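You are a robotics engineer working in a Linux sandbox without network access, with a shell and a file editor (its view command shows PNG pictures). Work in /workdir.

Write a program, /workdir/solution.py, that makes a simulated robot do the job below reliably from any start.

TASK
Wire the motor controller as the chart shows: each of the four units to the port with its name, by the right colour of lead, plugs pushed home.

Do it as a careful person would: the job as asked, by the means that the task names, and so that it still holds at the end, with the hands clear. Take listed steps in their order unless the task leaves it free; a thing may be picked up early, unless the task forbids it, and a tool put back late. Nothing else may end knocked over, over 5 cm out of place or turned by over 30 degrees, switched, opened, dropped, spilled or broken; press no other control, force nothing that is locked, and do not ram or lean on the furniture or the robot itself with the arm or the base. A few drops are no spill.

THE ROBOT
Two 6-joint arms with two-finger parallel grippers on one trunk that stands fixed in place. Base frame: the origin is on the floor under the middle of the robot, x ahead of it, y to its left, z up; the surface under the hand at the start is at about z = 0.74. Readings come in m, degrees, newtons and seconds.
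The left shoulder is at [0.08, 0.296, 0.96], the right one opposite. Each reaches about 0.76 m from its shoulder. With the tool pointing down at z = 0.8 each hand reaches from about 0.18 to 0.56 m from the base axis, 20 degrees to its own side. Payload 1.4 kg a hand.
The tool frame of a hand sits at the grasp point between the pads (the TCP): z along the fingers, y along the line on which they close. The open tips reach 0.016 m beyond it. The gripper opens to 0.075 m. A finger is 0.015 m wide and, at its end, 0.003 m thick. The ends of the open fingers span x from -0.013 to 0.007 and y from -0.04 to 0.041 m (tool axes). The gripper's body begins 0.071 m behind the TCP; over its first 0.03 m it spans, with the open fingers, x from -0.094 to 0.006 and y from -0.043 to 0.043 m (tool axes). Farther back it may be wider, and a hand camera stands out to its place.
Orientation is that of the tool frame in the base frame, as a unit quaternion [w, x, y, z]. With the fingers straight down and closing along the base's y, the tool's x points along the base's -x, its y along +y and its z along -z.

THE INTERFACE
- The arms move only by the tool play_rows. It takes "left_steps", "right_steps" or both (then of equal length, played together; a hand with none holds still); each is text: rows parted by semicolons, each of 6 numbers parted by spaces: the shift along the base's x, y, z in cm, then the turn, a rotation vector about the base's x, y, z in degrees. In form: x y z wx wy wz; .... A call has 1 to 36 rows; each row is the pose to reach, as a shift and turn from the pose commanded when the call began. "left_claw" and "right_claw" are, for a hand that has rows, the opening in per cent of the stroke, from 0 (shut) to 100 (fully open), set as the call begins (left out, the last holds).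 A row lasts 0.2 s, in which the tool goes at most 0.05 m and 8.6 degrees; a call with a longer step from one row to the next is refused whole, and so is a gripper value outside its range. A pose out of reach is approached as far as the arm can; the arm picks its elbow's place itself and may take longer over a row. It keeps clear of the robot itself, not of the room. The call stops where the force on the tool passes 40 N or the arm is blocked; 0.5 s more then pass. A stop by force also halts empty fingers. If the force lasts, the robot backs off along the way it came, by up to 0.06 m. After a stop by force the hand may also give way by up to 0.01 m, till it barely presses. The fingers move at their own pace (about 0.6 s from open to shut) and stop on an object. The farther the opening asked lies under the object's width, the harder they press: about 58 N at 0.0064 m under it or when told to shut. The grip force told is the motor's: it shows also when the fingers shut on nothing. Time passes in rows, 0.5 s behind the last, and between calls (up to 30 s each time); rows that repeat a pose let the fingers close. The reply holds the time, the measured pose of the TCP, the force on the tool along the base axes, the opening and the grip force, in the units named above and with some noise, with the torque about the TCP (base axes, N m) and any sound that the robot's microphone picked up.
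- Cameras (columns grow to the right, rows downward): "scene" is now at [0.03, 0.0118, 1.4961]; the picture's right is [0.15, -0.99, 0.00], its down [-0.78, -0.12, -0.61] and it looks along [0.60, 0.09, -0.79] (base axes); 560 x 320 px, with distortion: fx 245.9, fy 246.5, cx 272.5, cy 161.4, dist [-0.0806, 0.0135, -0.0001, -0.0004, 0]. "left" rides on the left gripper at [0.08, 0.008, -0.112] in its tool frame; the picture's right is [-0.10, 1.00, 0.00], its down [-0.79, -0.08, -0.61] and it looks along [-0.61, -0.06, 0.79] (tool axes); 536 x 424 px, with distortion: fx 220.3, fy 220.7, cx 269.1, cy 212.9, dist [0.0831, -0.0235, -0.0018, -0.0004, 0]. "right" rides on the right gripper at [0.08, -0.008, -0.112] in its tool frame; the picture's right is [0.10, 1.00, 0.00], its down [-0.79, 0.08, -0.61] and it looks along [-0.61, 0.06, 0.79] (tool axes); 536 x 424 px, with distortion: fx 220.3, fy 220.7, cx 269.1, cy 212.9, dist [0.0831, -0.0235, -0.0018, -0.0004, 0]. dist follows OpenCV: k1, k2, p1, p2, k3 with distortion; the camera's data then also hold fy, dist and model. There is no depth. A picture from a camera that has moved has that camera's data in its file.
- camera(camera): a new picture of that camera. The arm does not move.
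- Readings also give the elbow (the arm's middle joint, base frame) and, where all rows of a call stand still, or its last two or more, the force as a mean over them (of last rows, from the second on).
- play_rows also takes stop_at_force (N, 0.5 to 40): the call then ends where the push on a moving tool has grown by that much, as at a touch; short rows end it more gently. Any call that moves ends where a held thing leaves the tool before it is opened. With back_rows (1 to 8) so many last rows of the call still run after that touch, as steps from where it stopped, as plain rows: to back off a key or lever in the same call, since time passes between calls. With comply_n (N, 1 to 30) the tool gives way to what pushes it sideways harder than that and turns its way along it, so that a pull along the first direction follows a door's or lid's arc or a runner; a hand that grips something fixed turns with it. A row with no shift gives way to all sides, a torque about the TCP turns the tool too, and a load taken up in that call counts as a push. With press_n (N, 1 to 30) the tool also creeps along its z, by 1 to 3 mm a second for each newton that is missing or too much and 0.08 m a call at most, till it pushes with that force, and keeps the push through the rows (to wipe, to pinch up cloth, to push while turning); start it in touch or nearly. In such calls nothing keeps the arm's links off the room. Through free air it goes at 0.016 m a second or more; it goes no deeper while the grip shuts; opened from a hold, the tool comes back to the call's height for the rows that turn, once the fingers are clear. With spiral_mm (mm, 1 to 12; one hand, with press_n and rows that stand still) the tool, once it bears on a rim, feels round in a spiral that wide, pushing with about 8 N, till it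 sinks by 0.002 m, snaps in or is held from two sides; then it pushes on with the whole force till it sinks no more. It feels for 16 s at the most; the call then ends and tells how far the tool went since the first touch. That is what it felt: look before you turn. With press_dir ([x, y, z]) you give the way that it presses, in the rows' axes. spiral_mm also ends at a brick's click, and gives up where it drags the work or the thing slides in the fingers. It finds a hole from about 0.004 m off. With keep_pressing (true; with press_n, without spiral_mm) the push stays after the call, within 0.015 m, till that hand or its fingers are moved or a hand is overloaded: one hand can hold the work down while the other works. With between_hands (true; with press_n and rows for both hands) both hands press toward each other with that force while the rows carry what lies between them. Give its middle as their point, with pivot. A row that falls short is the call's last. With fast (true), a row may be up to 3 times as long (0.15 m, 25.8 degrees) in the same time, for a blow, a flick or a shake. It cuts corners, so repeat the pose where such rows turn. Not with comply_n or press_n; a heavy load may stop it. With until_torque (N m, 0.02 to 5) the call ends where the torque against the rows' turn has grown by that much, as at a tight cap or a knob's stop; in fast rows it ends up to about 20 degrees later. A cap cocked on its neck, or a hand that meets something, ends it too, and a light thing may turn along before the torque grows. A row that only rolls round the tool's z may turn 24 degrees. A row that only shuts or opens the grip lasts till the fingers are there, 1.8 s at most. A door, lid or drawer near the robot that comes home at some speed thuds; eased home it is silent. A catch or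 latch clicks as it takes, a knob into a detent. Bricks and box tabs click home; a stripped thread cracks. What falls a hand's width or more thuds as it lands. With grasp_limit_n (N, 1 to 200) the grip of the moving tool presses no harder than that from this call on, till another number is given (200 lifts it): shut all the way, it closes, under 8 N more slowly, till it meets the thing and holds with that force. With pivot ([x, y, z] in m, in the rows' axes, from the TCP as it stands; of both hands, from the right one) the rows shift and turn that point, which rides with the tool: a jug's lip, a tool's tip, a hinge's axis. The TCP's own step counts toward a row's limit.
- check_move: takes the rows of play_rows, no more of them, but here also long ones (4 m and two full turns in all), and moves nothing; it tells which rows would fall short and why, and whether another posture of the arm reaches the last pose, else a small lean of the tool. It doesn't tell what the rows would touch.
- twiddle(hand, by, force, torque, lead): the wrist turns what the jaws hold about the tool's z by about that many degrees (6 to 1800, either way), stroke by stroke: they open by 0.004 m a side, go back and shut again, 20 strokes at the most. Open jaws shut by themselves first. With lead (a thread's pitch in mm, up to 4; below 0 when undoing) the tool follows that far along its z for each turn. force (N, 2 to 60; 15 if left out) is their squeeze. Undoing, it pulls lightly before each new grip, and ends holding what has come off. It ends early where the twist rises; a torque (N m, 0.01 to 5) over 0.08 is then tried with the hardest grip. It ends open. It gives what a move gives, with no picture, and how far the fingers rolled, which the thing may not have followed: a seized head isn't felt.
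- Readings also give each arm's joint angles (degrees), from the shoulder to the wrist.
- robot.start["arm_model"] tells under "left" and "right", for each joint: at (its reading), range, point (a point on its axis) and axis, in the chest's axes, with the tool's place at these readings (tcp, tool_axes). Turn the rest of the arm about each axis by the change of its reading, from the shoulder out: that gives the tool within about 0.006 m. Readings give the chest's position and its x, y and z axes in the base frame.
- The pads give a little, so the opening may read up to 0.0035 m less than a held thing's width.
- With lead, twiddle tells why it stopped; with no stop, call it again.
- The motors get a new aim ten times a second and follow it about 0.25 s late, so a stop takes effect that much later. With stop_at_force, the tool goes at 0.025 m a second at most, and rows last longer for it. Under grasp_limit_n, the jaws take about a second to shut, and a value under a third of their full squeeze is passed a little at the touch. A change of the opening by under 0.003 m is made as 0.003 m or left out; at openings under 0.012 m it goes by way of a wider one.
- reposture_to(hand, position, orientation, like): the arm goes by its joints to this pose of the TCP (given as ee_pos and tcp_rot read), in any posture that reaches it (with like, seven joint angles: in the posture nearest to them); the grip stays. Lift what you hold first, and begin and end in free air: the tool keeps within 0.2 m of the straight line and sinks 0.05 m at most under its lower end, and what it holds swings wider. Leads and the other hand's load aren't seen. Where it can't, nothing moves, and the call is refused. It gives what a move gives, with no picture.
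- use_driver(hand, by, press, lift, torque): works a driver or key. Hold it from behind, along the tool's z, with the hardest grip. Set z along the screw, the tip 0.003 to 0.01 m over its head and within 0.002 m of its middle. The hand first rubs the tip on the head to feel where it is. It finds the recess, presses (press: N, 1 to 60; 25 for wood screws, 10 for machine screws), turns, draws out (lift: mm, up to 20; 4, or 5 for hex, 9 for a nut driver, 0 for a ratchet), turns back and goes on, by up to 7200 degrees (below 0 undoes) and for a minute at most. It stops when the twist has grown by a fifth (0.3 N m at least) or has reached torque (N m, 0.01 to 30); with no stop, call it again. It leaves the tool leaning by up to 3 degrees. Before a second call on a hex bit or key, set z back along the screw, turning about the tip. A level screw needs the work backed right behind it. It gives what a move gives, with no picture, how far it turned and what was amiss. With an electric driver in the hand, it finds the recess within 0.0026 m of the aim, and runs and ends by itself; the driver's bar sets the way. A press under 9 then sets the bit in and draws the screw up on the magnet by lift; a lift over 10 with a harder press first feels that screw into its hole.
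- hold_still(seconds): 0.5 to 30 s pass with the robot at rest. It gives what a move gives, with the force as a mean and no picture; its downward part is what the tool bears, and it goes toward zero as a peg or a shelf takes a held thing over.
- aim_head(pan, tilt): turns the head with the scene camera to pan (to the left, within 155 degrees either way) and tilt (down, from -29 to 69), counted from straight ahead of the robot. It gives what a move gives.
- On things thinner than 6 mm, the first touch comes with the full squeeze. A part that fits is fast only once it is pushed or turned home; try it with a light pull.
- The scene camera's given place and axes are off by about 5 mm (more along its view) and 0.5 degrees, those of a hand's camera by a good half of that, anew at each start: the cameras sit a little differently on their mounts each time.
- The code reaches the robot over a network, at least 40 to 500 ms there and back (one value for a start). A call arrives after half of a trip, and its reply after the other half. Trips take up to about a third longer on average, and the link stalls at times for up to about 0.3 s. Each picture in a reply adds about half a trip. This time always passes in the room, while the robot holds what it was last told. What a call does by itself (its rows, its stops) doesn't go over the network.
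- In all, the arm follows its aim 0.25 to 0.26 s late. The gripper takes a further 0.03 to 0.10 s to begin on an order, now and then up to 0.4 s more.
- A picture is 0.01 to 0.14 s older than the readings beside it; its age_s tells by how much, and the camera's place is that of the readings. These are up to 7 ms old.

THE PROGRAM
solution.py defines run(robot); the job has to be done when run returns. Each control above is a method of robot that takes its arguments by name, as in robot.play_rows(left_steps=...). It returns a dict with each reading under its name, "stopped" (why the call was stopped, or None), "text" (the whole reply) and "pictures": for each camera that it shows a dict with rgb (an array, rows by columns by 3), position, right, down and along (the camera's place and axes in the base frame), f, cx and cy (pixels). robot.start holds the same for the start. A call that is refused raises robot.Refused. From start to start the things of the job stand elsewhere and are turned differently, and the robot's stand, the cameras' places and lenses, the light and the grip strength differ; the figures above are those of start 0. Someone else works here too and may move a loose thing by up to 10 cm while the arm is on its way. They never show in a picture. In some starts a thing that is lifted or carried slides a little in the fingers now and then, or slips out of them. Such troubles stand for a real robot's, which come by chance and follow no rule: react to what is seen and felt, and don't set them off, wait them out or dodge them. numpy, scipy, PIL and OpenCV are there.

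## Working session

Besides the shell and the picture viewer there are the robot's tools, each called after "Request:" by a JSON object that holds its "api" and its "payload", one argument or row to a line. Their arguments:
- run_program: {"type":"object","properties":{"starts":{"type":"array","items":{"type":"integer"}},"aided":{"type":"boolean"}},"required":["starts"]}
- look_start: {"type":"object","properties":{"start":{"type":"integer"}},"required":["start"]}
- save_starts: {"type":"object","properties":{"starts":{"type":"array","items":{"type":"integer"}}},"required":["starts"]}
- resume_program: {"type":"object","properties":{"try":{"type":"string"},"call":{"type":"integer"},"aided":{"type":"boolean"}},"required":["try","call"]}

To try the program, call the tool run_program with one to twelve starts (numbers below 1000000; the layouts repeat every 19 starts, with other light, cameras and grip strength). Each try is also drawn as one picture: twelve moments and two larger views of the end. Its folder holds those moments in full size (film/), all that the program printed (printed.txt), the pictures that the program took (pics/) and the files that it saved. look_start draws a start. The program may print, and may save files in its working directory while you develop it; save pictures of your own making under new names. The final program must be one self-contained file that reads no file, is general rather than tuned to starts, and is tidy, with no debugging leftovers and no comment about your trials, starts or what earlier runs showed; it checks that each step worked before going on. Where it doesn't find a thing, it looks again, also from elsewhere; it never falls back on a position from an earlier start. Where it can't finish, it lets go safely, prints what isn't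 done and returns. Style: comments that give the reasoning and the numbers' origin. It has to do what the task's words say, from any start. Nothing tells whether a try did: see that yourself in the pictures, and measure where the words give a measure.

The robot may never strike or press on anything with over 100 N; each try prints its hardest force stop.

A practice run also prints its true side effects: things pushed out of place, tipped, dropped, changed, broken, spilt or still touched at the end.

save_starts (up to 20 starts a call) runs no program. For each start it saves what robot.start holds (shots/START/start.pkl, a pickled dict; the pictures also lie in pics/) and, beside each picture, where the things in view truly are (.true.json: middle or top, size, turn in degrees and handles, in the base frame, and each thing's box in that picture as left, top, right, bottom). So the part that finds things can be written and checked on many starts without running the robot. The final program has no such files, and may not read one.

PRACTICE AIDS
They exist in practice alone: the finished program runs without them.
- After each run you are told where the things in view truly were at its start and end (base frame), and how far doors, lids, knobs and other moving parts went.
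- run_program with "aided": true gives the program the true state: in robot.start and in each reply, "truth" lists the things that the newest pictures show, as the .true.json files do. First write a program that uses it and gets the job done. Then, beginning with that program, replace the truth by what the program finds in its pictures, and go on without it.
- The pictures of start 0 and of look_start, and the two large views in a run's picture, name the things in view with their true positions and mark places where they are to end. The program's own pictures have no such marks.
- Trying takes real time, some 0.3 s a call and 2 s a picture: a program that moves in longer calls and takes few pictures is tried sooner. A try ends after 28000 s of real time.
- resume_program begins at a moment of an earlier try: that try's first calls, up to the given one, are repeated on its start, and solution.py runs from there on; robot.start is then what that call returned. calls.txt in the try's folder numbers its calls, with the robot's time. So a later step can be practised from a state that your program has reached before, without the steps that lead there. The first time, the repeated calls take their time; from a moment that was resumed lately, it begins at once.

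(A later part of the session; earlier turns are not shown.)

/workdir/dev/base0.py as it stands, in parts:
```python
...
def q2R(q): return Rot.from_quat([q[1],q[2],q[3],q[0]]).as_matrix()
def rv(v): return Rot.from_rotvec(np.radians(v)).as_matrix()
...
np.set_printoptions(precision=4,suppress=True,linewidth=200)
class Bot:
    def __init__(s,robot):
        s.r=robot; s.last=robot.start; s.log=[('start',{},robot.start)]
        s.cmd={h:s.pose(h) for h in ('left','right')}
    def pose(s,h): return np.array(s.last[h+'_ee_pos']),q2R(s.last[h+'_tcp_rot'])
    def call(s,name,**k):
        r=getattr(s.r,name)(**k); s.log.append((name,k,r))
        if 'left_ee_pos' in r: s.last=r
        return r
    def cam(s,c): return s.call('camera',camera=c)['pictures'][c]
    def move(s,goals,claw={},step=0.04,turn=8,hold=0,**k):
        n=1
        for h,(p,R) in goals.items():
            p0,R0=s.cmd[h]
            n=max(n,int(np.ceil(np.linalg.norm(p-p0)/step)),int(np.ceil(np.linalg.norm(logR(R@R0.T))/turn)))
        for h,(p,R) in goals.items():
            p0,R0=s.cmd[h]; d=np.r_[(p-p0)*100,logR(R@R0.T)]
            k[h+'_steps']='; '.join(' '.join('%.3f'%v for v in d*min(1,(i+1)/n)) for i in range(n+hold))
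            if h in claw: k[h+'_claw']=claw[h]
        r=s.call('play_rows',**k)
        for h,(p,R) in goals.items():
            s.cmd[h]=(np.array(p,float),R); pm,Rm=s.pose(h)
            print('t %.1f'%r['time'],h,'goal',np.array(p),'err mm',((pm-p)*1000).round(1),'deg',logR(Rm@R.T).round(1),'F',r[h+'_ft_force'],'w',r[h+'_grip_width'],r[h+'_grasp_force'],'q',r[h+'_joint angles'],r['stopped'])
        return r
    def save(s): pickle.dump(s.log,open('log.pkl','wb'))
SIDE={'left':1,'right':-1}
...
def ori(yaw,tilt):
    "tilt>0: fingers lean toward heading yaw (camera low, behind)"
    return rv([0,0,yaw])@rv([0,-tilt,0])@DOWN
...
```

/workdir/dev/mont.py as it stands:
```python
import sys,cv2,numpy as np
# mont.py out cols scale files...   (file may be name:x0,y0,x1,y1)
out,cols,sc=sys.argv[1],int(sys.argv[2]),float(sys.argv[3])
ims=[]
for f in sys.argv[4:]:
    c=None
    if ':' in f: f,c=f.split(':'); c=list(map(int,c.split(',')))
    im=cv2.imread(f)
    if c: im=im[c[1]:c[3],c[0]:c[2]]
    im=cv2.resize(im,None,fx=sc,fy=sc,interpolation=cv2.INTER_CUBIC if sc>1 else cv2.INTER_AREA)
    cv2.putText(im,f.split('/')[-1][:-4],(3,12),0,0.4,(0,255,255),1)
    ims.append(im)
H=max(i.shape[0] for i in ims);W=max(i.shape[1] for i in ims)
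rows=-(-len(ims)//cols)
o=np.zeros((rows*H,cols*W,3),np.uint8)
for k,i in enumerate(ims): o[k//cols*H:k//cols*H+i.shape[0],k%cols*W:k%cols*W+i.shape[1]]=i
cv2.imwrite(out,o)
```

View /workdir/tmp/a.png

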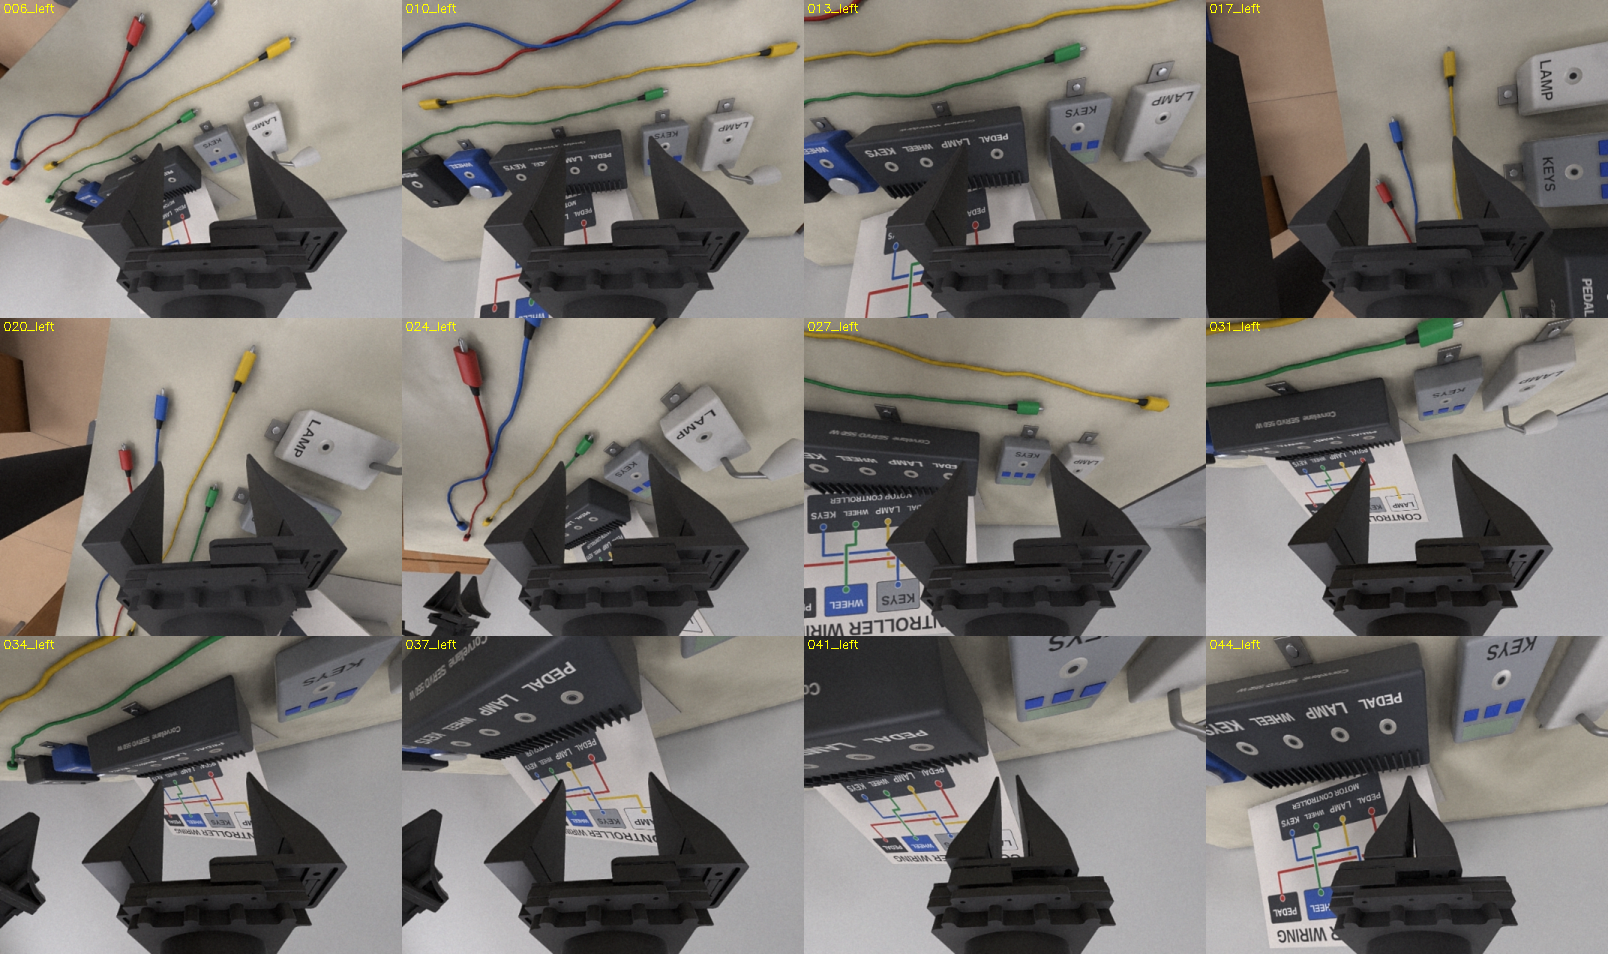

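```bash
cd /workdir; cat >> dev/base0.py <<'E'
class View:
    def __init__(s,pic):
        s.rgb=np.asarray(pic['rgb']); s.p=np.array(pic['position'],float)
        R=np.array([pic['right'],pic['down'],pic['along']],float).T; u,_,v=np.linalg.svd(R); s.R=u@v
        s.K=np.array([[pic['f'],0,pic['cx']],[0,pic['fy'],pic['cy']],[0,0,1.]]); s.dist=np.array(pic['dist'],float)
    def project(s,P,p=None,R=None):
        c=(np.asarray(P)-(s.p if p is None else p))@(s.R if R is None else R)
        z=np.maximum(c[...,2],1e-3); x=c[...,0]/z; y=c[...,1]/z; r=np.minimum(x*x+y*y,3.2); k1,k2,p1,p2,k3=s.dist
        g=1+r*(k1+r*(k2+r*k3))
        return np.stack([(x*g+2*p1*x*y+p2*(r+2*x*x))*s.K[0,0]+s.K[0,2],(y*g+p1*(r+2*y*y)+2*p2*x*y)*s.K[1,1]+s.K[1,2]],-1)
    def ray(s,uv):
        uv=np.asarray(uv,float)
        n=cv2.undistortPointsIter(uv.reshape(-1,1,2),s.K,s.dist,None,None,(3,40,1e-6)).reshape(-1,2)
        d=np.c_[n,np.ones(len(n))]@s.R.T
        return (d/np.linalg.norm(d,axis=1,keepdims=True)).reshape(uv.shape[:-1]+(3,))
    def onz(s,uv,z):
        d=s.ray(uv); return s.p+d*((z-s.p[2])/d[...,2])[...,None]
    def top(s,z,x0,x1,y0,y1,res):
        X,Y=np.meshgrid(np.arange(x1,x0,-res),np.arange(y1,y0,-res),indexing='ij')
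        uv=s.project(np.stack([X,Y,X*0+z],-1)).astype(np.float32)
        return cv2.remap(s.rgb,uv[...,0],uv[...,1],cv2.INTER_CUBIC)
E
cat > tmp/t.py <<'E'
import sys; sys.path.insert(0,'dev')
from base0 import *
rows=[]
for st in (0,2,8):
    L=pickle.load(open(f'runs/004_start{st}/log.pkl','rb'))
    V=[(k['camera'],View(r['pictures'][k['camera']])) for n,k,r in L if n=='camera']
    ims=[V[i][1].top(0.79,0.42,0.70,-0.33,0.37,0.00125) for i in (2,5,6)]
    rows.append(np.hstack(ims))
cv2.imwrite('tmp/a.png',np.vstack(rows)[...,::-1])
E
python3 tmp/t.py
```

```text
(no output)
```

View /workdir/tmp/a.png

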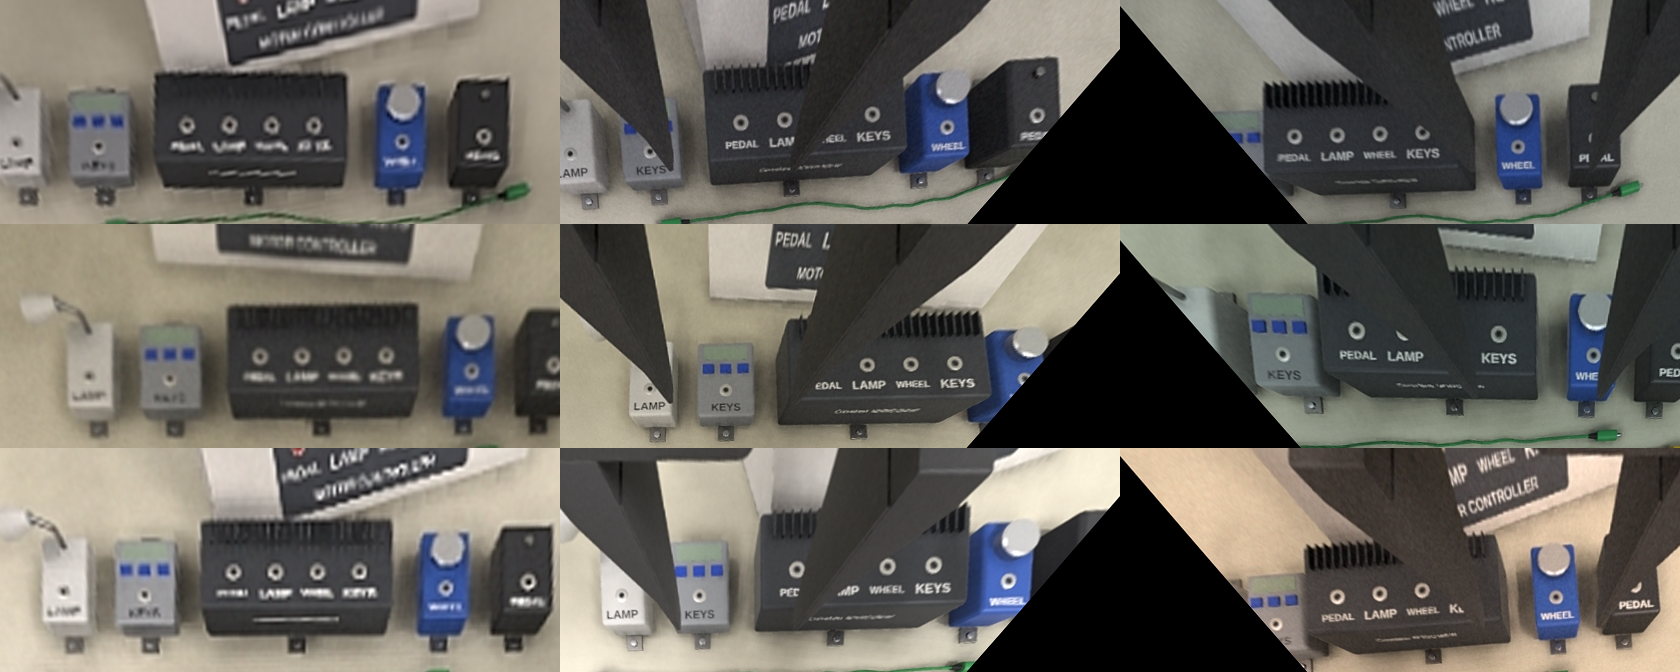

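```bash
cd /workdir; cat > dev/ba.py <<'E'
import sys; sys.path.insert(0,'dev')
from base0 import *
from scipy.optimize import least_squares
def ring_cands(v,P,half=0.045,res=0.0005):
    im=v.top(P[2],P[0]-half,P[0]+half,P[1]-half,P[1]+half,res).astype(np.float32).mean(2)
    r=np.hypot(*np.mgrid[-13:14,-13:14])*res*1000
    t=np.clip((r-2)/1.7,0,1).astype(np.float32); m=(r<6.2).astype(np.float32)
    t=(t-(t*m).sum()/m.sum())*m; t/=np.linalg.norm(t)
    num=cv2.filter2D(im,-1,t); mu=cv2.filter2D(im,-1,m); var=cv2.filter2D(im*im,-1,m)-mu*mu/m.sum()
    s=num/np.sqrt(np.maximum(var,0)+m.sum()*25)
    out=[]
    for i,j in zip(*np.nonzero((s==cv2.dilate(s,np.ones((9,9))))&(s>0.72))):
        if min(i,j)<14 or max(i,j)>len(s)-15: continue
        di=0.5*(s[i-1,j]-s[i+1,j])/(s[i-1,j]-2*s[i,j]+s[i+1,j]); dj=0.5*(s[i,j-1]-s[i,j+1])/(s[i,j-1]-2*s[i,j]+s[i,j+1])
        out.append(v.project([P[0]+half-(i+di)*res,P[1]+half-(j+dj)*res,P[2]]))
    return out
def plug_cands(v,col,P):
    hsv=cv2.cvtColor(v.rgb,cv2.COLOR_RGB2HSV).astype(int); h0={'red':0,'yellow':24,'green':67,'blue':110}[col]
    m=((abs((hsv[...,0]-h0+90)%180-90)<12)&(hsv[...,1]>125)&(hsv[...,2]>40)).astype(np.uint8)
    d=(P-v.p)@v.R[:,2]
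    if d<0.03: return []
    k=max(3,int(220*0.008/d)); m=cv2.morphologyEx(m,cv2.MORPH_OPEN,cv2.getStructuringElement(2,(k|1,k|1)))
    n,lab,st,ce=cv2.connectedComponentsWithStats(m); out=[]
    A=0.0144*0.028*(220/d)**2
    for i in range(1,n):
        x,y,w,h,a=st[i]
        if x<2 or y<2 or x+w>534 or y+h>422 or a<0.6*A: continue
        if v.ray(ce[i])@(P-v.p)/np.linalg.norm(P-v.p)>np.cos(0.17): out.append(ce[i])
    return out
Z=[0.788,0.776,0.80,0.80,0.80,0.80,0.788,0.80]
XY=[(.525,.351),(.5175,.245),(.544,.136),(.544,.084),(.544,.030),(.544,-.0225),(.5225,-.1325),(.53,-.234)]
OFF={0:(0,0),2:(-.009,-.091),8:(0,-.058)}
data={}
for st in (0,2,8):
    L=pickle.load(open(f'runs/004_start{st}/log.pkl','rb'))
    plugs=[(t['name'].split()[0],np.array(t['centre'])) for t in L[0][2]['truth'] if 'plug' in t['name']]
    V=[];last=None
    for n,k,r in L:
        if 'left_ee_pos' in r: last=r
        if n=='camera': V.append((k['camera'],View(r['pictures'][k['camera']]),last))
    sc=[v for c,v,_ in V if c=='scene'][0]
    if st==0: M0=np.array([sc.onz(sc.project([*xy,0.79]),z) for xy,z in zip(XY,Z)])
    rings=M0+[*OFF[st],0]
    obs=[]
    for c,v,rd in V:
        if c=='scene': continue
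        cand=[(i,P,uv) for i,P in enumerate(rings) if (v.p[2]-P[2])>0.25*np.linalg.norm(v.p-P) for uv in ring_cands(v,P,0.035)]+[(-1,P,uv) for col,P in plugs for uv in plug_cands(v,col,P)]
        if len(cand)<4: continue
        P=np.array([c_[1] for c_ in cand]);U=np.array([c_[2] for c_ in cand]); x=np.zeros(6)
        f=lambda x:np.r_[(v.project(P,v.p+x[:3]/1000,rv(x[3:])@v.R)-U).ravel(),x[:3]/8,x[3:]/4]
        for fs in (12,6,4): x=least_squares(f,x,loss='cauchy',f_scale=fs).x
        e=np.linalg.norm(f(x)[:-6].reshape(-1,2),axis=1); keep=e<11
        if keep.sum()>=4: obs.append([c,v,rd,[c_ for c_,k in zip(cand,keep) if k],x])
    data[st]=obs
allo=[(st,o) for st in data for o in data[st]]
def unpack(x):
    M=M0+x[:24].reshape(8,3)/1000; T={0:np.zeros(3),2:x[24:27],8:x[27:30]}
    return M,{s:(M-M.mean(0))@rv([0,0,t[2]]).T+M.mean(0)+[OFF[s][0]+t[0]/1000,OFF[s][1]+t[1]/1000,0] for s,t in T.items()}
def res(x,split=False):
    M,W=unpack(x); out=[]
    for k,(st,(c,v,rd,cand,_)) in enumerate(allo):
        y=x[30+6*k:36+6*k]; P=np.array([W[st][i] if i>=0 else P for i,P,_ in cand]); w=np.array([3 if i>=0 else 1 for i,_,_ in cand])[:,None]
        out.append(np.r_[((v.project(P,v.p+y[:3]/1000,rv(y[3:])@v.R)-[u for _,_,u in cand])*w).ravel(),y[:3]/30,y[3:]/15])
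    return out if split else np.concatenate(out)
x=least_squares(res,np.r_[np.zeros(30),np.concatenate([o[4] for _,o in allo])],loss='soft_l1',max_nfev=60).x
M,W=unpack(x); print(M); print(M-[*M[2:6,:2].mean(0),0.74]); print(x[24:30])
R=res(x,True); out=[]
for hand in ('left','right'):
  for k,(st,(c,v,rd,cand,_)) in enumerate(allo):
    if c!=hand: continue
    y=x[30+6*k:36+6*k]; Rt=q2R(rd[c+'_tcp_rot']); pt=np.array(rd[c+'_ee_pos'])
    dt=v.p+y[:3]/1000+rv(y[3:])@(pt-v.p)-pt
    out.append((st,c,rd,v.p,y,len(cand)))
    print(st,c[0],len(cand),'rms %.1f'%R[k][:-6].std(),'rot',y[3:].round(1),'tool',(Rt.T@y[3:]).round(1),'tcp',(dt*1000).round(0),'q',np.round(rd[c+'_joint angles'])[[0,1,3,4,5,6]])
pickle.dump((out,W,[(st,c,v,rd,[(W[st][i] if i>=0 else P,u,i) for i,P,u in cand]) for st,(c,v,rd,cand,_) in allo]),open('tmp/ba.pkl','wb'))
E
time python3 dev/ba.py
```

```text
[[ 0.5277  0.3578  0.7742]
 [ 0.5274  0.2548  0.7691]
 [ 0.533   0.136   0.7987]
 [ 0.5326  0.0842  0.7987]
 [ 0.5324  0.0326  0.7987]
 [ 0.5323 -0.019   0.7987]
 [ 0.5264 -0.1302  0.7784]
 [ 0.526  -0.2297  0.7882]]
[[-0.0049  0.2994  0.0342]
 [-0.0052  0.1963  0.0291]
 [ 0.0004  0.0776  0.0587]
 [ 0.0001  0.0258  0.0587]
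 [-0.0001 -0.0259  0.0587]
 [-0.0003 -0.0775  0.0587]
 [-0.0062 -0.1887  0.0384]
 [-0.0066 -0.2882  0.0482]]
[ 8.9111 -8.0616  0.1224 -0.4101  8.7157  0.137 ]
0 l 9 rms 0.6 rot [ 0.2 -0.1 -3.7] tool [ 0.4 -0.   3.7] tcp [-2. -4. -4.] q [  1.  12. 102.  57.  87. -19.]
0 l 10 rms 0.4 rot [ 0.2 -0.6 -3.7] tool [-0.2 -0.5  3.7] tcp [-3. -3. -6.] q [19. 36. 71. 73. 90. 19.]
0 l 7 rms 0.1 rot [ 0.1  0.2 -3.8] tool [-0.   0.2  3.8] tcp [-1. -3. -4.] q [17. 53. 50. 76. 90. 17.]
0 l 5 rms 0.4 rot [-0.3  2.2 -2.7] tool [ 0.2 -0.3  3.5] tcp [ 1. -1. -5.] q [ 24.  28. 115.  53. 121. -61.]
0 l 4 rms 0.2 rot [-2.6  0.  -3.5] tool [ 0.  -2.3  3.7] tcp [-1. -0. -3.] q [ 12.  39.  89.  66. 105. -46.]
0 l 5 rms 0.4 rot [ 0.3  1.  -3.9] tool [1.4 1.  3.6] tcp [ 1. -4. -1.] q [ -0.  22. 108.  38.  81. -39.]
0 l 6 rms 0.4 rot [ 1.2  0.7 -3.6] tool [-0.1  0.2  3.9] tcp [-1. -1. -6.] q [ 17.  20. 107.  37. 102.  35.]
0 l 5 rms 0.2 rot [ 1.7  0.7 -3.7] tool [-0.3  0.7  4. ] tcp [-2. -1. -5.] q [18. 46. 62. 52. 96. 17.]
2 l 9 rms 0.2 rot [ 2.3 -4.3 -0. ] tool [-3.5 -3.3  0.7] tcp [ 6. -5.  0.] q [  1.  11. 102.  57.  87. -18.]
2 l 7 rms 0.5 rot [ 1.2 -4.5 -0.3] tool [-1.3 -4.5  0.4] tcp [  6. -10.  -4.] q [19. 35. 72. 72. 90. 19.]
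2 l 5 rms 0.1 rot [ 1.4 -4.9 -0.5] tool [-1.3 -4.9  0.5] tcp [ 5. -8. -7.] q [17. 53. 50. 77. 90. 17.]
2 l 7 rms 0.2 rot [ 2.2 -4.2 -0.1] tool [-4.3 -1.8  1.1] tcp [ 4. -6.  1.] q [ -0.  22. 108.  38.  81. -39.]
2 l 4 rms 0.1 rot [ 1.2 -4.6  0.4] tool [-1.3 -4.6 -0. ] tcp [ 5. -8.  3.] q [18. 47. 61. 52. 96. 17.]
8 l 8 rms 10.8 rot [ 0.6  2.8 -0.4] tool [0.5 2.8 0.4] tcp [-0. -2. -1.] q [  1.  12. 102.  57.  87. -19.]
8 l 7 rms 0.1 rot [ 1.6  2.5 -0.6] tool [-1.6  2.5  0.6] tcp [3. 4. 0.] q [19. 36. 72. 72. 90. 19.]
8 l 6 rms 0.1 rot [ 1.5  2.4 -0.7] tool [-1.5  2.4  0.7] tcp [ 1.  4. -0.] q [17. 53. 50. 76. 90. 17.]
8 l 5 rms 0.8 rot [ 1.6  2.8 -0.1] tool [2.2 1.6 1.7] tcp [ 7. -1.  1.] q [ 24.  28. 115.  53. 121. -60.]
8 l 4 rms 0.4 rot [-0.2  5.1 -0.6] tool [4.  2.3 2.2] tcp [10. -1. -1.] q [ 12.  39.  89.  66. 105. -46.]
8 l 7 rms 1.0 rot [ 0.7  4.  -0.6] tool [2.1 3.5 0. ] tcp [ 1. -2.  1.] q [  0.  22. 108.  39.  81. -39.]
8 l 4 rms 0.1 rot [ 1.6  3.  -0.6] tool [-2.2  2.3  1.4] tcp [ 1.  5. -3.] q [ 17.  20. 107.  38. 102.  35.]
8 l 5 rms 0.2 rot [ 1.9  3.1 -0.5] tool [-1.6  3.1  1.1] tcp [ 1.  6. -3.] q [18. 47. 61. 53. 96. 17.]
0 r 9 rms 0.3 rot [ 0.3 -1.  -1.9] tool [ 0.3 -1.   1.9] tcp [-2. -3. -3.] q [  1.  12. 102.  57.  87. -19.]
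0 r 8 rms 0.3 rot [ 0.2 -1.1 -1.9] tool [-0.2 -1.1  1.9] tcp [-3. -2. -3.] q [19. 36. 71. 73. 90. 19.]
0 r 6 rms 0.2 rot [ 0.1 -0.2 -1.9] tool [-0.1 -0.2  1.9] tcp [-2. -3. -2.] q [17. 53. 50. 76. 90. 17.]
0 r 4 rms 0.5 rot [ 0.2 -4.  -2. ] tool [ 2.1 -0.2  4. ] tcp [ 0.  1. -7.] q [ 24.  28. 115.  53. 121. -61.]
0 r 8 rms 0.4 rot [ 0.4 -0.3 -1.7] tool [ 0.3 -0.5  1.7] tcp [ 1. -3. -2.] q [ -0.  22. 108.  39.  81. -39.]
0 r 5 rms 0.2 rot [ 1.  -0.2 -1.7] tool [-0.4  0.1  2. ] tcp [-2. -2. -0.] q [ 17.  19. 107.  37. 102.  35.]
0 r 4 rms 0.1 rot [ 0.8 -0.6 -2. ] tool [ 0.  -0.6  2.1] tcp [-3. -5. -2.] q [18. 46. 62. 52. 96. 17.]
2 r 4 rms 0.1 rot [4.9 1.6 0. ] tool [-2.6  4.4  0.5] tcp [  5.  14. -12.] q [-50.   4.  95.  71.  88.  -9.]
2 r 6 rms 12.1 rot [-0.1  2.7 -0.1] tool [-0.9  2.6  0.2] tcp [ -5.   3. -10.] q [  1.  11. 102.  57.  87. -19.]
2 r 6 rms 0.2 rot [-1.3  3.9  0.2] tool [ 1.3  3.9 -0.2] tcp [ 1. -6. -9.] q [19. 35. 72. 73. 90. 19.]
2 r 4 rms 0.1 rot [-1.5  4.1  0.3] tool [ 1.5  4.1 -0.3] tcp [ -6.  -1. -10.] q [17. 53. 50. 77. 90. 17.]
2 r 5 rms 0.6 rot [-1.5  5.3 -0.3] tool [-4.5  1.6 -2.8] tcp [ 6. -8. -2.] q [ 25.  28. 115.  54. 121. -60.]
2 r 5 rms 0.4 rot [-1.1  4.5  0.1] tool [-3.1  3.2 -1.3] tcp [ 2. -2. -3.] q [ 12.  38.  90.  65. 105. -46.]
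2 r 4 rms 0.1 rot [1.2 5.2 0.7] tool [-4.3  3.2  0.3] tcp [  1.   2. -10.] q [  0.  22. 108.  39.  81. -40.]
2 r 4 rms 0.1 rot [-1.6  4.4  0.2] tool [ 1.4  4.4 -0.7] tcp [ -1.  -7. -14.] q [18. 46. 62. 52. 96. 17.]
8 r 5 rms 0.2 rot [ 0.9  0.  -4.1] tool [-0.2 -0.3  4.2] tcp [3. 1. 3.] q [  1.  11. 103.  56.  87. -18.]
8 r 5 rms 0.3 rot [ 0.  -1.3 -4.5] tool [ 0.  -1.3  4.5] tcp [ 1.  4. -1.] q [19. 36. 72. 73. 90. 18.]
8 r 8 rms 0.5 rot [ 0.1 -1.4 -4.4] tool [-0.1 -1.4  4.4] tcp [ 0.  3. -1.] q [17. 52. 51. 76. 90. 17.]
8 r 4 rms 0.1 rot [ 0.9 -3.1 -3.7] tool [ 0.4 -0.9  4.9] tcp [-2.  2. -1.] q [ 24.  28. 116.  53. 121. -61.]
8 r 4 rms 0.3 rot [ 0.9 -0.6 -4.3] tool [ 0.9 -1.   4.2] tcp [-1.  2. -0.] q [  0.  22. 108.  39.  81. -39.]
8 r 5 rms 0.2 rot [ 1.7 -1.7 -4.4] tool [-0.  -1.7  4.7] tcp [-2.  1.  1.] q [18. 47. 61. 53. 96. 16.]
real	0m16.279s
user	0m19.941s
sys	0m0.196s
```

```bash
cd /workdir; cat >> dev/base0.py <<'E'
def fk(h,q):
    s=SIDE[h]; a=np.radians(q); az=-s*a[0]; d=np.array([np.cos(az),np.sin(az),0]); n=np.array([-d[1],d[0],0]); up=np.array([0,0,1.])
    al=lambda t:d*np.sin(t)+up*np.cos(t); pitch=a[1]+a[2]+a[3]; out=s*(a[4]-np.pi/2); roll=-s*a[5]
    w=np.array([0.06,0.3*s,0.96])+0.02*d+0.264*al(a[1])+0.2522*al(a[1]+a[2]-np.radians(13.76))+0.074*al(pitch)
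    z=al(pitch)*np.cos(out)+n*np.sin(out); x0=al(pitch+np.pi/2); x=x0*np.cos(roll)+np.cross(z,x0)*np.sin(roll)
    return w+0.1666*z+0.044*x,np.array([x,np.cross(z,x),z]).T
E
cat > tmp/t.py <<'E'
import sys; sys.path.insert(0,'dev')
from base0 import *
from scipy.optimize import least_squares
out,W,obs=pickle.load(open('tmp/ba.pkl','rb'))
def lever(h,q):
    f=lambda q:(lambda p,R:(p-0.11*R[:,2]-0.03*R[:,0])[2])(*fk(h,q))
    return np.array([(f(q-np.eye(6)[i]*.5)-f(q+np.eye(6)[i]*.5))/np.radians(1) for i in range(6)])
for mode in (0,1,2):
 print('mode',mode)
 for st in (0,2,8):
  for h in SIDE:
    O=[(v,np.array(rd[h+'_joint angles'])[[0,1,3,4,5,6]],c) for s,c_,v,rd,c in obs if s==st and c_==h]
    O=[(v,q,c,lever(h,q)) for v,q,c in O]
    def f(x,split=False):
        r=[]
        for v,q,c,lv in O:
            dq=x[:6].copy()
            if mode==1: dq+=x[12:18]*lv/0.1
            if mode==2: dq+=x[12:18]*np.tanh(lv/0.02)
            p0,R0=fk(h,q);p1,R1=fk(h,q+dq); D=R1@R0.T
            p=p1+D@(v.p-p0)+R1@x[6:9]/1000; R=D@v.R@rv(x[9:12])
            w=np.array([2 if i>=0 else 0.7 for _,_,i in c])[:,None]
            r.append(((v.project([a[0] for a in c],p,R)-[a[1] for a in c])*w).ravel())
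        if split: return r
        return np.r_[np.concatenate(r),x[:6]/3,x[6:9]/3,x[9:12]/0.3,x[12:]/1]
    x=least_squares(f,np.zeros(18),loss='soft_l1').x
    print(st,h,'dq',x[:6].round(2),'cam',x[6:9].round(1),x[9:12].round(2),x[12:].round(2) if mode else '','|',[round(float(np.median(abs(r))*1.5),1) for r in f(x,True)])
E
python3 tmp/t.py
```

```text
mode 0
0 left dq [ 0.68  0.26  0.26 -0.05  0.1  -3.23] cam [2.6 0.7 4.4] [-0.98 -0.16 -0.07]  | [1.3, 0.8, 2.5, 1.1, 2.3, 3.1, 1.0, 5.4]
0 right dq [-0.43  0.83 -0.59 -0.32 -0.36  1.29] cam [ 4.4 -1.5 -3.8] [ 0.   -0.43 -0.15]  | [0.4, 0.4, 0.6, 1.2, 0.8, 0.8, 4.3]
2 left dq [ 0.14  0.35  0.25 -3.21  0.55  0.21] cam [ 1.5 -8.1 -3.8] [-0.01  0.95  1.51]  | [0.6, 1.4, 4.6, 1.3, 1.5]
2 right dq [-0.69  4.23 -6.69  7.21  0.82 -0.28] cam [-1.2  0.4  9.2] [-0.2   1.21  0.28]  | [8.5, 3.0, 1.9, 5.1, 1.5, 4.6, 4.6, 1.0]
8 left dq [ 0.08  1.17 -1.35  2.26  0.96 -0.76] cam [-1.4  3.5  0.9] [-0.48 -0.29 -0.29]  | [4.3, 1.2, 5.0, 3.3, 3.1, 3.8, 2.9, 1.2]
8 right dq [-0.37  0.6  -0.36 -0.42 -0.54  3.9 ] cam [ 2.4  0.8 -2.4] [-0.53 -0.48 -0.23]  | [0.5, 0.7, 0.8, 0.4, 1.3, 2.0]
mode 1
0 left dq [-0.18 -0.07 -1.67  1.41 -0.74 -3.73] cam [-1.2 -5.4  7.1] [-0.07  0.25  0.52] [ 0.    0.06  0.31  1.4  -0.03 -0.01] | [0.8, 1.0, 0.8, 0.7, 1.6, 0.2, 0.8, 0.8]
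0 right dq [-0.48 -1.03 -0.12 -1.1  -0.46  1.31] cam [ 2.  -1.6 -2.3] [ 0.43 -0.28 -0.11] [ 0.    0.24  0.32 -0.35  0.16  0.02] | [0.3, 0.3, 0.6, 1.6, 0.7, 0.4, 1.8]
2 left dq [ 1.12 -6.35  5.88 -1.65  2.19  0.57] cam [-0.9 -4.4 13.6] [0.3  0.2  0.25] [ 0.    0.99 -2.1   3.75 -1.19  0.  ] | [0.4, 1.0, 0.7, 0.6, 1.3]
2 right dq [-0.44  3.58 -7.16  9.07  1.01  0.03] cam [-4.1  1.8 21.7] [-0.61  1.11  0.25] [ 0.   -0.06 -0.15  2.83  0.3  -0.  ] | [7.0, 1.1, 1.1, 2.5, 1.3, 2.0, 0.5, 0.6]
8 left dq [-0.29  3.78 -5.69  5.03  0.59 -0.84] cam [-3.  -1.9  8.6] [-1.06  0.08  0.11] [-0.   -0.5   0.82  1.31 -1.02 -0.02] | [1.7, 1.6, 0.8, 1.2, 2.8, 0.9, 4.2, 0.5]
8 right dq [-0.42 -0.51  0.3  -0.5  -0.7   3.78] cam [ 0.4  1.3 -0.8] [-0.12 -0.61 -0.28] [ 0.    0.14 -0.1   0.64 -0.02  0.02] | [0.4, 0.8, 1.3, 0.5, 0.9, 1.5]
mode 2
0 left dq [-0.06  0.58 -1.78  2.28 -0.74 -3.57] cam [-0.1 -4.4  8.4] [-0.25  0.26  0.59] [ 0.    0.06 -0.17  0.62 -0.03 -0.11] | [0.8, 1.7, 0.8, 1.0, 1.8, 0.8, 1.5, 1.2]
0 right dq [-0.49  0.94 -0.63 -0.27 -0.45  1.2 ] cam [ 3.9 -1.  -4.8] [ 0.04 -0.51 -0.18] [-0.    0.1  -0.07  0.01 -0.34  0.01] | [0.5, 0.2, 0.4, 1.3, 0.9, 0.7, 3.0]
2 left dq [ 0.54  0.39  0.74 -3.62  1.05  0.21] cam [-0.1 -5.7 -6.3] [-0.21  0.81  0.93] [ 0.    0.04  0.08 -0.13 -1.04  0.03] | [0.5, 1.1, 4.9, 1.5, 1.8]
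2 right dq [-0.47  2.89 -7.    8.96  0.79 -0.07] cam [-4.6  1.6 21.9] [-0.39  0.89  0.24] [ 0.    0.24 -0.32  0.83  0.22 -0.01] | [7.0, 1.1, 1.1, 2.6, 0.9, 2.9, 0.6, 0.6]
8 left dq [ 0.04 -0.02 -2.53  4.78  0.5  -0.77] cam [-4.5  1.  15.6] [-0.2   0.09  0.03] [-0.   -0.   -0.22  0.93  0.79 -0.05] | [1.4, 1.3, 1.3, 1.0, 2.2, 1.1, 5.3, 1.0]
8 right dq [-0.36  0.31 -0.05 -0.45 -0.74  3.87] cam [ 1.1  0.7 -1.7] [-0.46 -0.66 -0.26] [ 0.    0.03 -0.01  0.11 -0.36  0.08] | [0.5, 0.7, 1.0, 0.6, 0.6, 1.5]
```

```bash
cd /workdir; python3 - <<'E'
s=open('dev/base0.py').read()
s=s.replace("class Bot:","_f=None\ndef say(*a):\n    global _f\n    if _f is None: _f=open('log.txt','w')\n    print(*a,file=_f,flush=True)\nclass Bot:").replace("            print('t %.1f'","            say('t %.1f'")
s=s.replace("'q',r[h+'_joint angles'],r['stopped'])","r['stopped'],extra(r))\n            if r['stopped']: s.cmd[h]=(pm,Rm)")
s+='''
def extra(r):
    return {k:v for k,v in r.items() if not k.startswith(('left_','right_','left j','right j','chest','head')) and k not in ('text','time','stopped','truth','pictures')}
'''
open('dev/base0.py','w').write(s)
E
cat dev/base0.py > solution.py; cat >> solution.py <<'E'
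def run(robot):
    b=Bot(robot); A=np.array; h='right'
    def plug(near,cam='right'):
        T=b.call('camera',camera=cam)['truth']
        t=min([t for t in T if t['name']=='red plug'],key=lambda t:np.linalg.norm(A(t['centre'])-near))
        c=min([c for t_ in T if t_['name']=='red lead' for c in t_['corners']] or [[0,0,0]],key=lambda c:np.linalg.norm(A(c)-near))
        say('  plug',t['centre'],t['tilt'],t['foot_top_z'],'axis',(A(t['centre'])-c)*1000,'rel tcp',(A(t['centre'])-b.pose(h)[0])*1000)
        return A(t['centre'])
    try:
        R=ori(95,-35); P=A([0.38,-0.275,0.747])
        b.move({'left':(A([0.40,0.0,0.95])+[0,.2,0],ori(-40,30)),h:(P+[0,0.012,0.06],R)},claw={h:40,'left':0})
        plug(P)
        b.move({h:(P+[0,0.012,0.03],R)},hold=2)
        for z in (.024,.020,.016,.012,.008,.004,0):
            b.move({h:(P+[0,0.012,z],R)},hold=2)
        plug(P)
        b.move({h:(P+[0,0.012,0.03],R)},hold=2)
        b.move({h:(P+[0,0.012,-0.005],R)},step=0.004,stop_at_force=8)
        p=b.pose(h)[0]
        b.move({h:b.cmd[h]},hold=2)
        b.move({h:(p+[0,0,0.001],R)},claw={h:0},hold=4)
        plug(P)
        b.move({h:(p+[0,0,0.1],R)},hold=1); plug(P)
        R2=ori(10,55)
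        b.move({h:(A([0.48,-0.235,0.88]),R2)},hold=1); c=plug(b.pose(h)[0])
        S=A([0.526,-0.2297,0.7882])
        b.move({h:(b.cmd[h][0]+S+[0,0,0.05]-c,R2),'left':(A([0.53,-0.08,0.87]),ori(-70,50))},hold=2); c=plug(S); b.cam('left')
        b.move({h:(b.cmd[h][0]+S+[0,0,0.03]-c,R2)},hold=2); c=plug(S); b.cam('left')
        b.move({h:(b.cmd[h][0]+S+[0,0,0.028]-c,R2)},hold=2); c=plug(S); b.cam('left')
        r=b.move({h:b.cmd[h]},hold=10,press_n=25,press_dir=[0,0,-1],spiral_mm=5); say(r['text']); plug(S); b.cam('left')
        b.move({h:b.cmd[h]},hold=2)
        b.move({h:b.cmd[h]},hold=3,claw={h:40}); plug(S); b.cam('left')
        b.move({h:(b.cmd[h][0]+[-0.04,0,0.02],R2)},hold=1); plug(S); b.cam('left')
    finally: b.save()
E
```

```text
(no output)
```

Request:
{"api": "run_program", "payload": {
  "starts": [0],
  "aided": true
}}

```text
start 0: the program ran to its end; ended at 46 s after 39 calls; force stops 0; side effects: none; picture: runs/005_start0/film.png
truly, at the start (base frame, m): yellow lead middle [0.403, 0.141, 0.743]; yellow plug middle [0.409, 0.405, 0.747], turned 171.0 degrees; yellow plug middle [0.397, -0.124, 0.747], turned 7.0 degrees; red lead middle [0.354, -0.012, 0.743]; red plug middle [0.3, 0.245, 0.747], turned 30.0 degrees; red plug middle [0.38, -0.275, 0.747], turned 176.0 degrees; blue lead middle [0.332, 0.069, 0.744]; blue plug middle [0.328, 0.33, 0.747], turned 14.0 degrees; blue plug middle [0.355, -0.186, 0.747], turned -161.0 degrees; green lead middle [0.451, -0.026, 0.743]; green plug middle [0.437, 0.238, 0.747], turned 13.0 degrees; green plug middle [0.483, -0.286, 0.747], turned 96.0 degrees
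truly, at the end (base frame, m): yellow lead middle [0.403, 0.141, 0.743]; yellow plug middle [0.397, -0.124, 0.747], turned 6.0 degrees; red lead middle [0.464, -0.046, 0.786]; red plug middle [0.325, 0.166, 0.748], turned 28.0 degrees; red plug middle [0.533, -0.228, 0.811], turned -172.0 degrees; blue lead middle [0.341, 0.068, 0.745]; blue plug middle [0.357, -0.191, 0.747], turned -170.0 degrees; green lead middle [0.451, -0.026, 0.743]; green plug middle [0.483, -0.286, 0.747], turned 96.0 degrees; wiring chart middle [0.759, -0.009, 0.873], turned -76.0 degrees
```

```bash
cd /workdir; D=$(ls -d runs/*_start0 | tail -1); grep -v -E '^(left|chest|head|right)' $D/log.txt; python3 dev/mont.py tmp/a.png 5 0.6 $(ls $D/pics/*.png | tail -n +4)
```

```text
t 3.3 left goal [0.4  0.2  0.95] err mm [-0.8  0.5 -0.4] deg [0.1 0.5 0.4] F [1.6, -1.1, 1.2] w 0.0 43.1 None {}
t 3.3 right goal [ 0.38  -0.263  0.807] err mm [-1.7  2.1  0.9] deg [ 0.1  0.1 -0.3] F [2.3, 1.5, -0.2] w 0.0304 0.1 None {}
  plug [0.38, -0.275, 0.747] 90 [0.74, 0.755] axis [  2. -22.   0.] rel tcp [  1.7 -14.1 -60.9]
t 5.0 right goal [ 0.38  -0.263  0.777] err mm [-0.9  2.4  2.4] deg [ 0.2  0.1 -0.3] F [-1.8, -0.7, 2.2] w 0.0304 0.3 None {}
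t 6.3 right goal [ 0.38  -0.263  0.771] err mm [-1.3  2.   0.8] deg [ 0.2  0.1 -0.3] F [0.8, 0.5, 1.9] w 0.0304 0.2 None {}
t 7.6 right goal [ 0.38  -0.263  0.767] err mm [-1.4  2.   0.8] deg [ 0.2  0.1 -0.3] F [-2.4, -0.5, 1.3] w 0.0304 0.1 None {}
t 9.0 right goal [ 0.38  -0.263  0.763] err mm [-1.6  1.8  0.6] deg [ 0.2  0.1 -0.3] F [-2.6, -0.7, 2.5] w 0.0304 0.0 None {}
t 10.3 right goal [ 0.38  -0.263  0.759] err mm [-1.8  1.5  0.5] deg [ 0.1  0.1 -0.3] F [-3.0, -0.3, 2.6] w 0.0304 0.0 None {}
t 11.6 right goal [ 0.38  -0.263  0.755] err mm [-1.3  1.3  3.9] deg [-0.1  0.6  0. ] F [-2.5, 1.2, 9.6] w 0.0304 0.1 None {}
t 12.9 right goal [ 0.38  -0.263  0.751] err mm [-0.6  1.1  6.9] deg [-0.5  0.8  0.3] F [0.0, 1.5, 17.5] w 0.0304 0.0 None {}
t 14.3 right goal [ 0.38  -0.263  0.747] err mm [-1.3 -0.4 10.6] deg [-0.9  1.1  0.6] F [0.0, 4.7, 22.1] w 0.0304 0.1 None {}
  plug [0.38, -0.275, 0.747] 90 [0.74, 0.755] axis [  2. -22.   0.] rel tcp [  1.3 -11.6 -10.6]
t 15.9 right goal [ 0.38  -0.263  0.777] err mm [-0.2 -0.7  0.3] deg [-0.5  0.1  0.4] F [1.4, 0.5, -2.6] w 0.0304 0.1 None {}
t 18.0 right goal [ 0.38  -0.263  0.742] err mm [ 0.4 -0.9 19.1] deg [-0.6  0.4  0.2] F [2.9, 2.7, -0.9] w 0.0304 0.0 stopped in row 7 (right hand): the force on the tool changed by as much as was asked; the commanded pose now lies on the row's line, as far along as the tool got {'stopped in row 7 (right hand)': "the force on the tool changed by as much as was asked; the commanded pose now lies on the row's line, as far along as the tool got"}
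t 19.4 right goal [ 0.3804 -0.2639  0.7611] err mm [-0.1  0.3 -0.1] deg [ 0.  -0.2  0. ] F [2.7, 1.9, -1.2] w 0.0304 0.0 None {}
t 21.1 right goal [ 0.3804 -0.2639  0.7621] err mm [-1.4  0.1 -0.7] deg [-0.   0.3  0. ] F [1.8, 2.7, -0.4] w 0.013 58.5 None {}
  plug [0.38, -0.275, 0.747] 90 [0.74, 0.755] axis [  2. -23.  -1.] rel tcp [  1.  -11.2 -14.4]
t 22.9 right goal [ 0.3804 -0.2639  0.8611] err mm [ 0.1 -0.2 -2.5] deg [ 0.3 -0.4 -0.1] F [0.0, 0.5, -2.0] w 0.013 58.1 None {}
  plug [0.381, -0.276, 0.845] 89 [0.837, 0.853] axis [  1. -23.   0.] rel tcp [  0.5 -11.9 -13.6]
t 27.2 right goal [ 0.48  -0.235  0.88 ] err mm [-1.7  0.7 -2.2] deg [ 0.3 -0.4 -0. ] F [-0.3, 0.4, 2.0] w 0.013 58.1 None {}
  plug [0.489, -0.23, 0.866] 1 [0.841, 0.891] axis [  0.   1. -23.] rel tcp [ 10.7   4.3 -11.8]
t 30.2 right goal [ 0.517  -0.2347  0.8522] err mm [-2.4  0.1 -2.1] deg [ 0.4 -0.1 -0.5] F [-3.3, -0.6, 1.3] w 0.013 58.1 None {}
t 30.2 left goal [ 0.53 -0.08  0.87] err mm [-2.3  1.  -1.4] deg [0.1 0.3 0.6] F [0.3, 0.3, 0.6] w 0.0 44.0 None {}
  plug [0.525, -0.231, 0.838] 1 [0.813, 0.862] axis [ -1.   1. -22.] rel tcp [ 10.4   3.6 -12.1]
t 32.2 right goal [ 0.518  -0.2334  0.8324] err mm [-1.2  0.7 -1.1] deg [ 0.3 -0.2 -0.4] F [-1.3, -0.4, 1.5] w 0.013 57.7 None {}
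  plug [0.528, -0.231, 0.819] 1 [0.794, 0.844] axis [  0.   0. -23.] rel tcp [ 11.2   1.7 -12.3]
t 34.2 right goal [ 0.516  -0.2321  0.8296] err mm [-1.6  0.8 -1.5] deg [ 0.3 -0.2 -0.1] F [1.1, 0.2, 2.8] w 0.013 58.1 None {}
  plug [0.526, -0.23, 0.816] 1 [0.791, 0.841] axis [  0.   1. -23.] rel tcp [ 11.6   1.3 -12.1]
t 39.4 right goal [ 0.516  -0.2321  0.8296] err mm [ 11.7   2.8 -13. ] deg [ 1.3 -8.  -0.4] F [4.4, 0.1, 4.8] w 0.013 58.1 None {'the right tool went since the first touch': [0.0113, 0.0015, -0.0068]}
time: 39.4
the right tool went since the first touch: [0.0113, 0.0015, -0.0068]
  plug [0.537, -0.229, 0.809] 28 [0.784, 0.835] axis [-11.  -1. -20.] rel tcp [ 9.3  0.3 -7.6]
t 41.3 right goal [ 0.516  -0.2321  0.8296] err mm [ 11.6   2.5 -13. ] deg [ 1.3 -8.1 -0.4] F [5.0, 0.5, 5.2] w 0.013 58.3 None {}
t 43.0 right goal [ 0.516  -0.2321  0.8296] err mm [ -0.3   0.8 -27.7] deg [ 0.7 -4.2 -0.5] F [-3.8, -0.9, 5.1] w 0.0301 0.0 None {}
  plug [0.533, -0.228, 0.811] 17 [0.785, 0.838] axis [ -7.  -3. -22.] rel tcp [17.3  3.3  9.1]
t 45.0 right goal [ 0.476  -0.2321  0.8496] err mm [ -8.8   0.2 -40.2] deg [ 0.5 -1.  -0.2] F [2.6, -0.6, -2.4] w 0.0301 0.1 None {}
  plug [0.533, -0.228, 0.811] 17 [0.785, 0.838] axis [ -7.  -3. -22.] rel tcp [65.8  3.9  1.6]
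```

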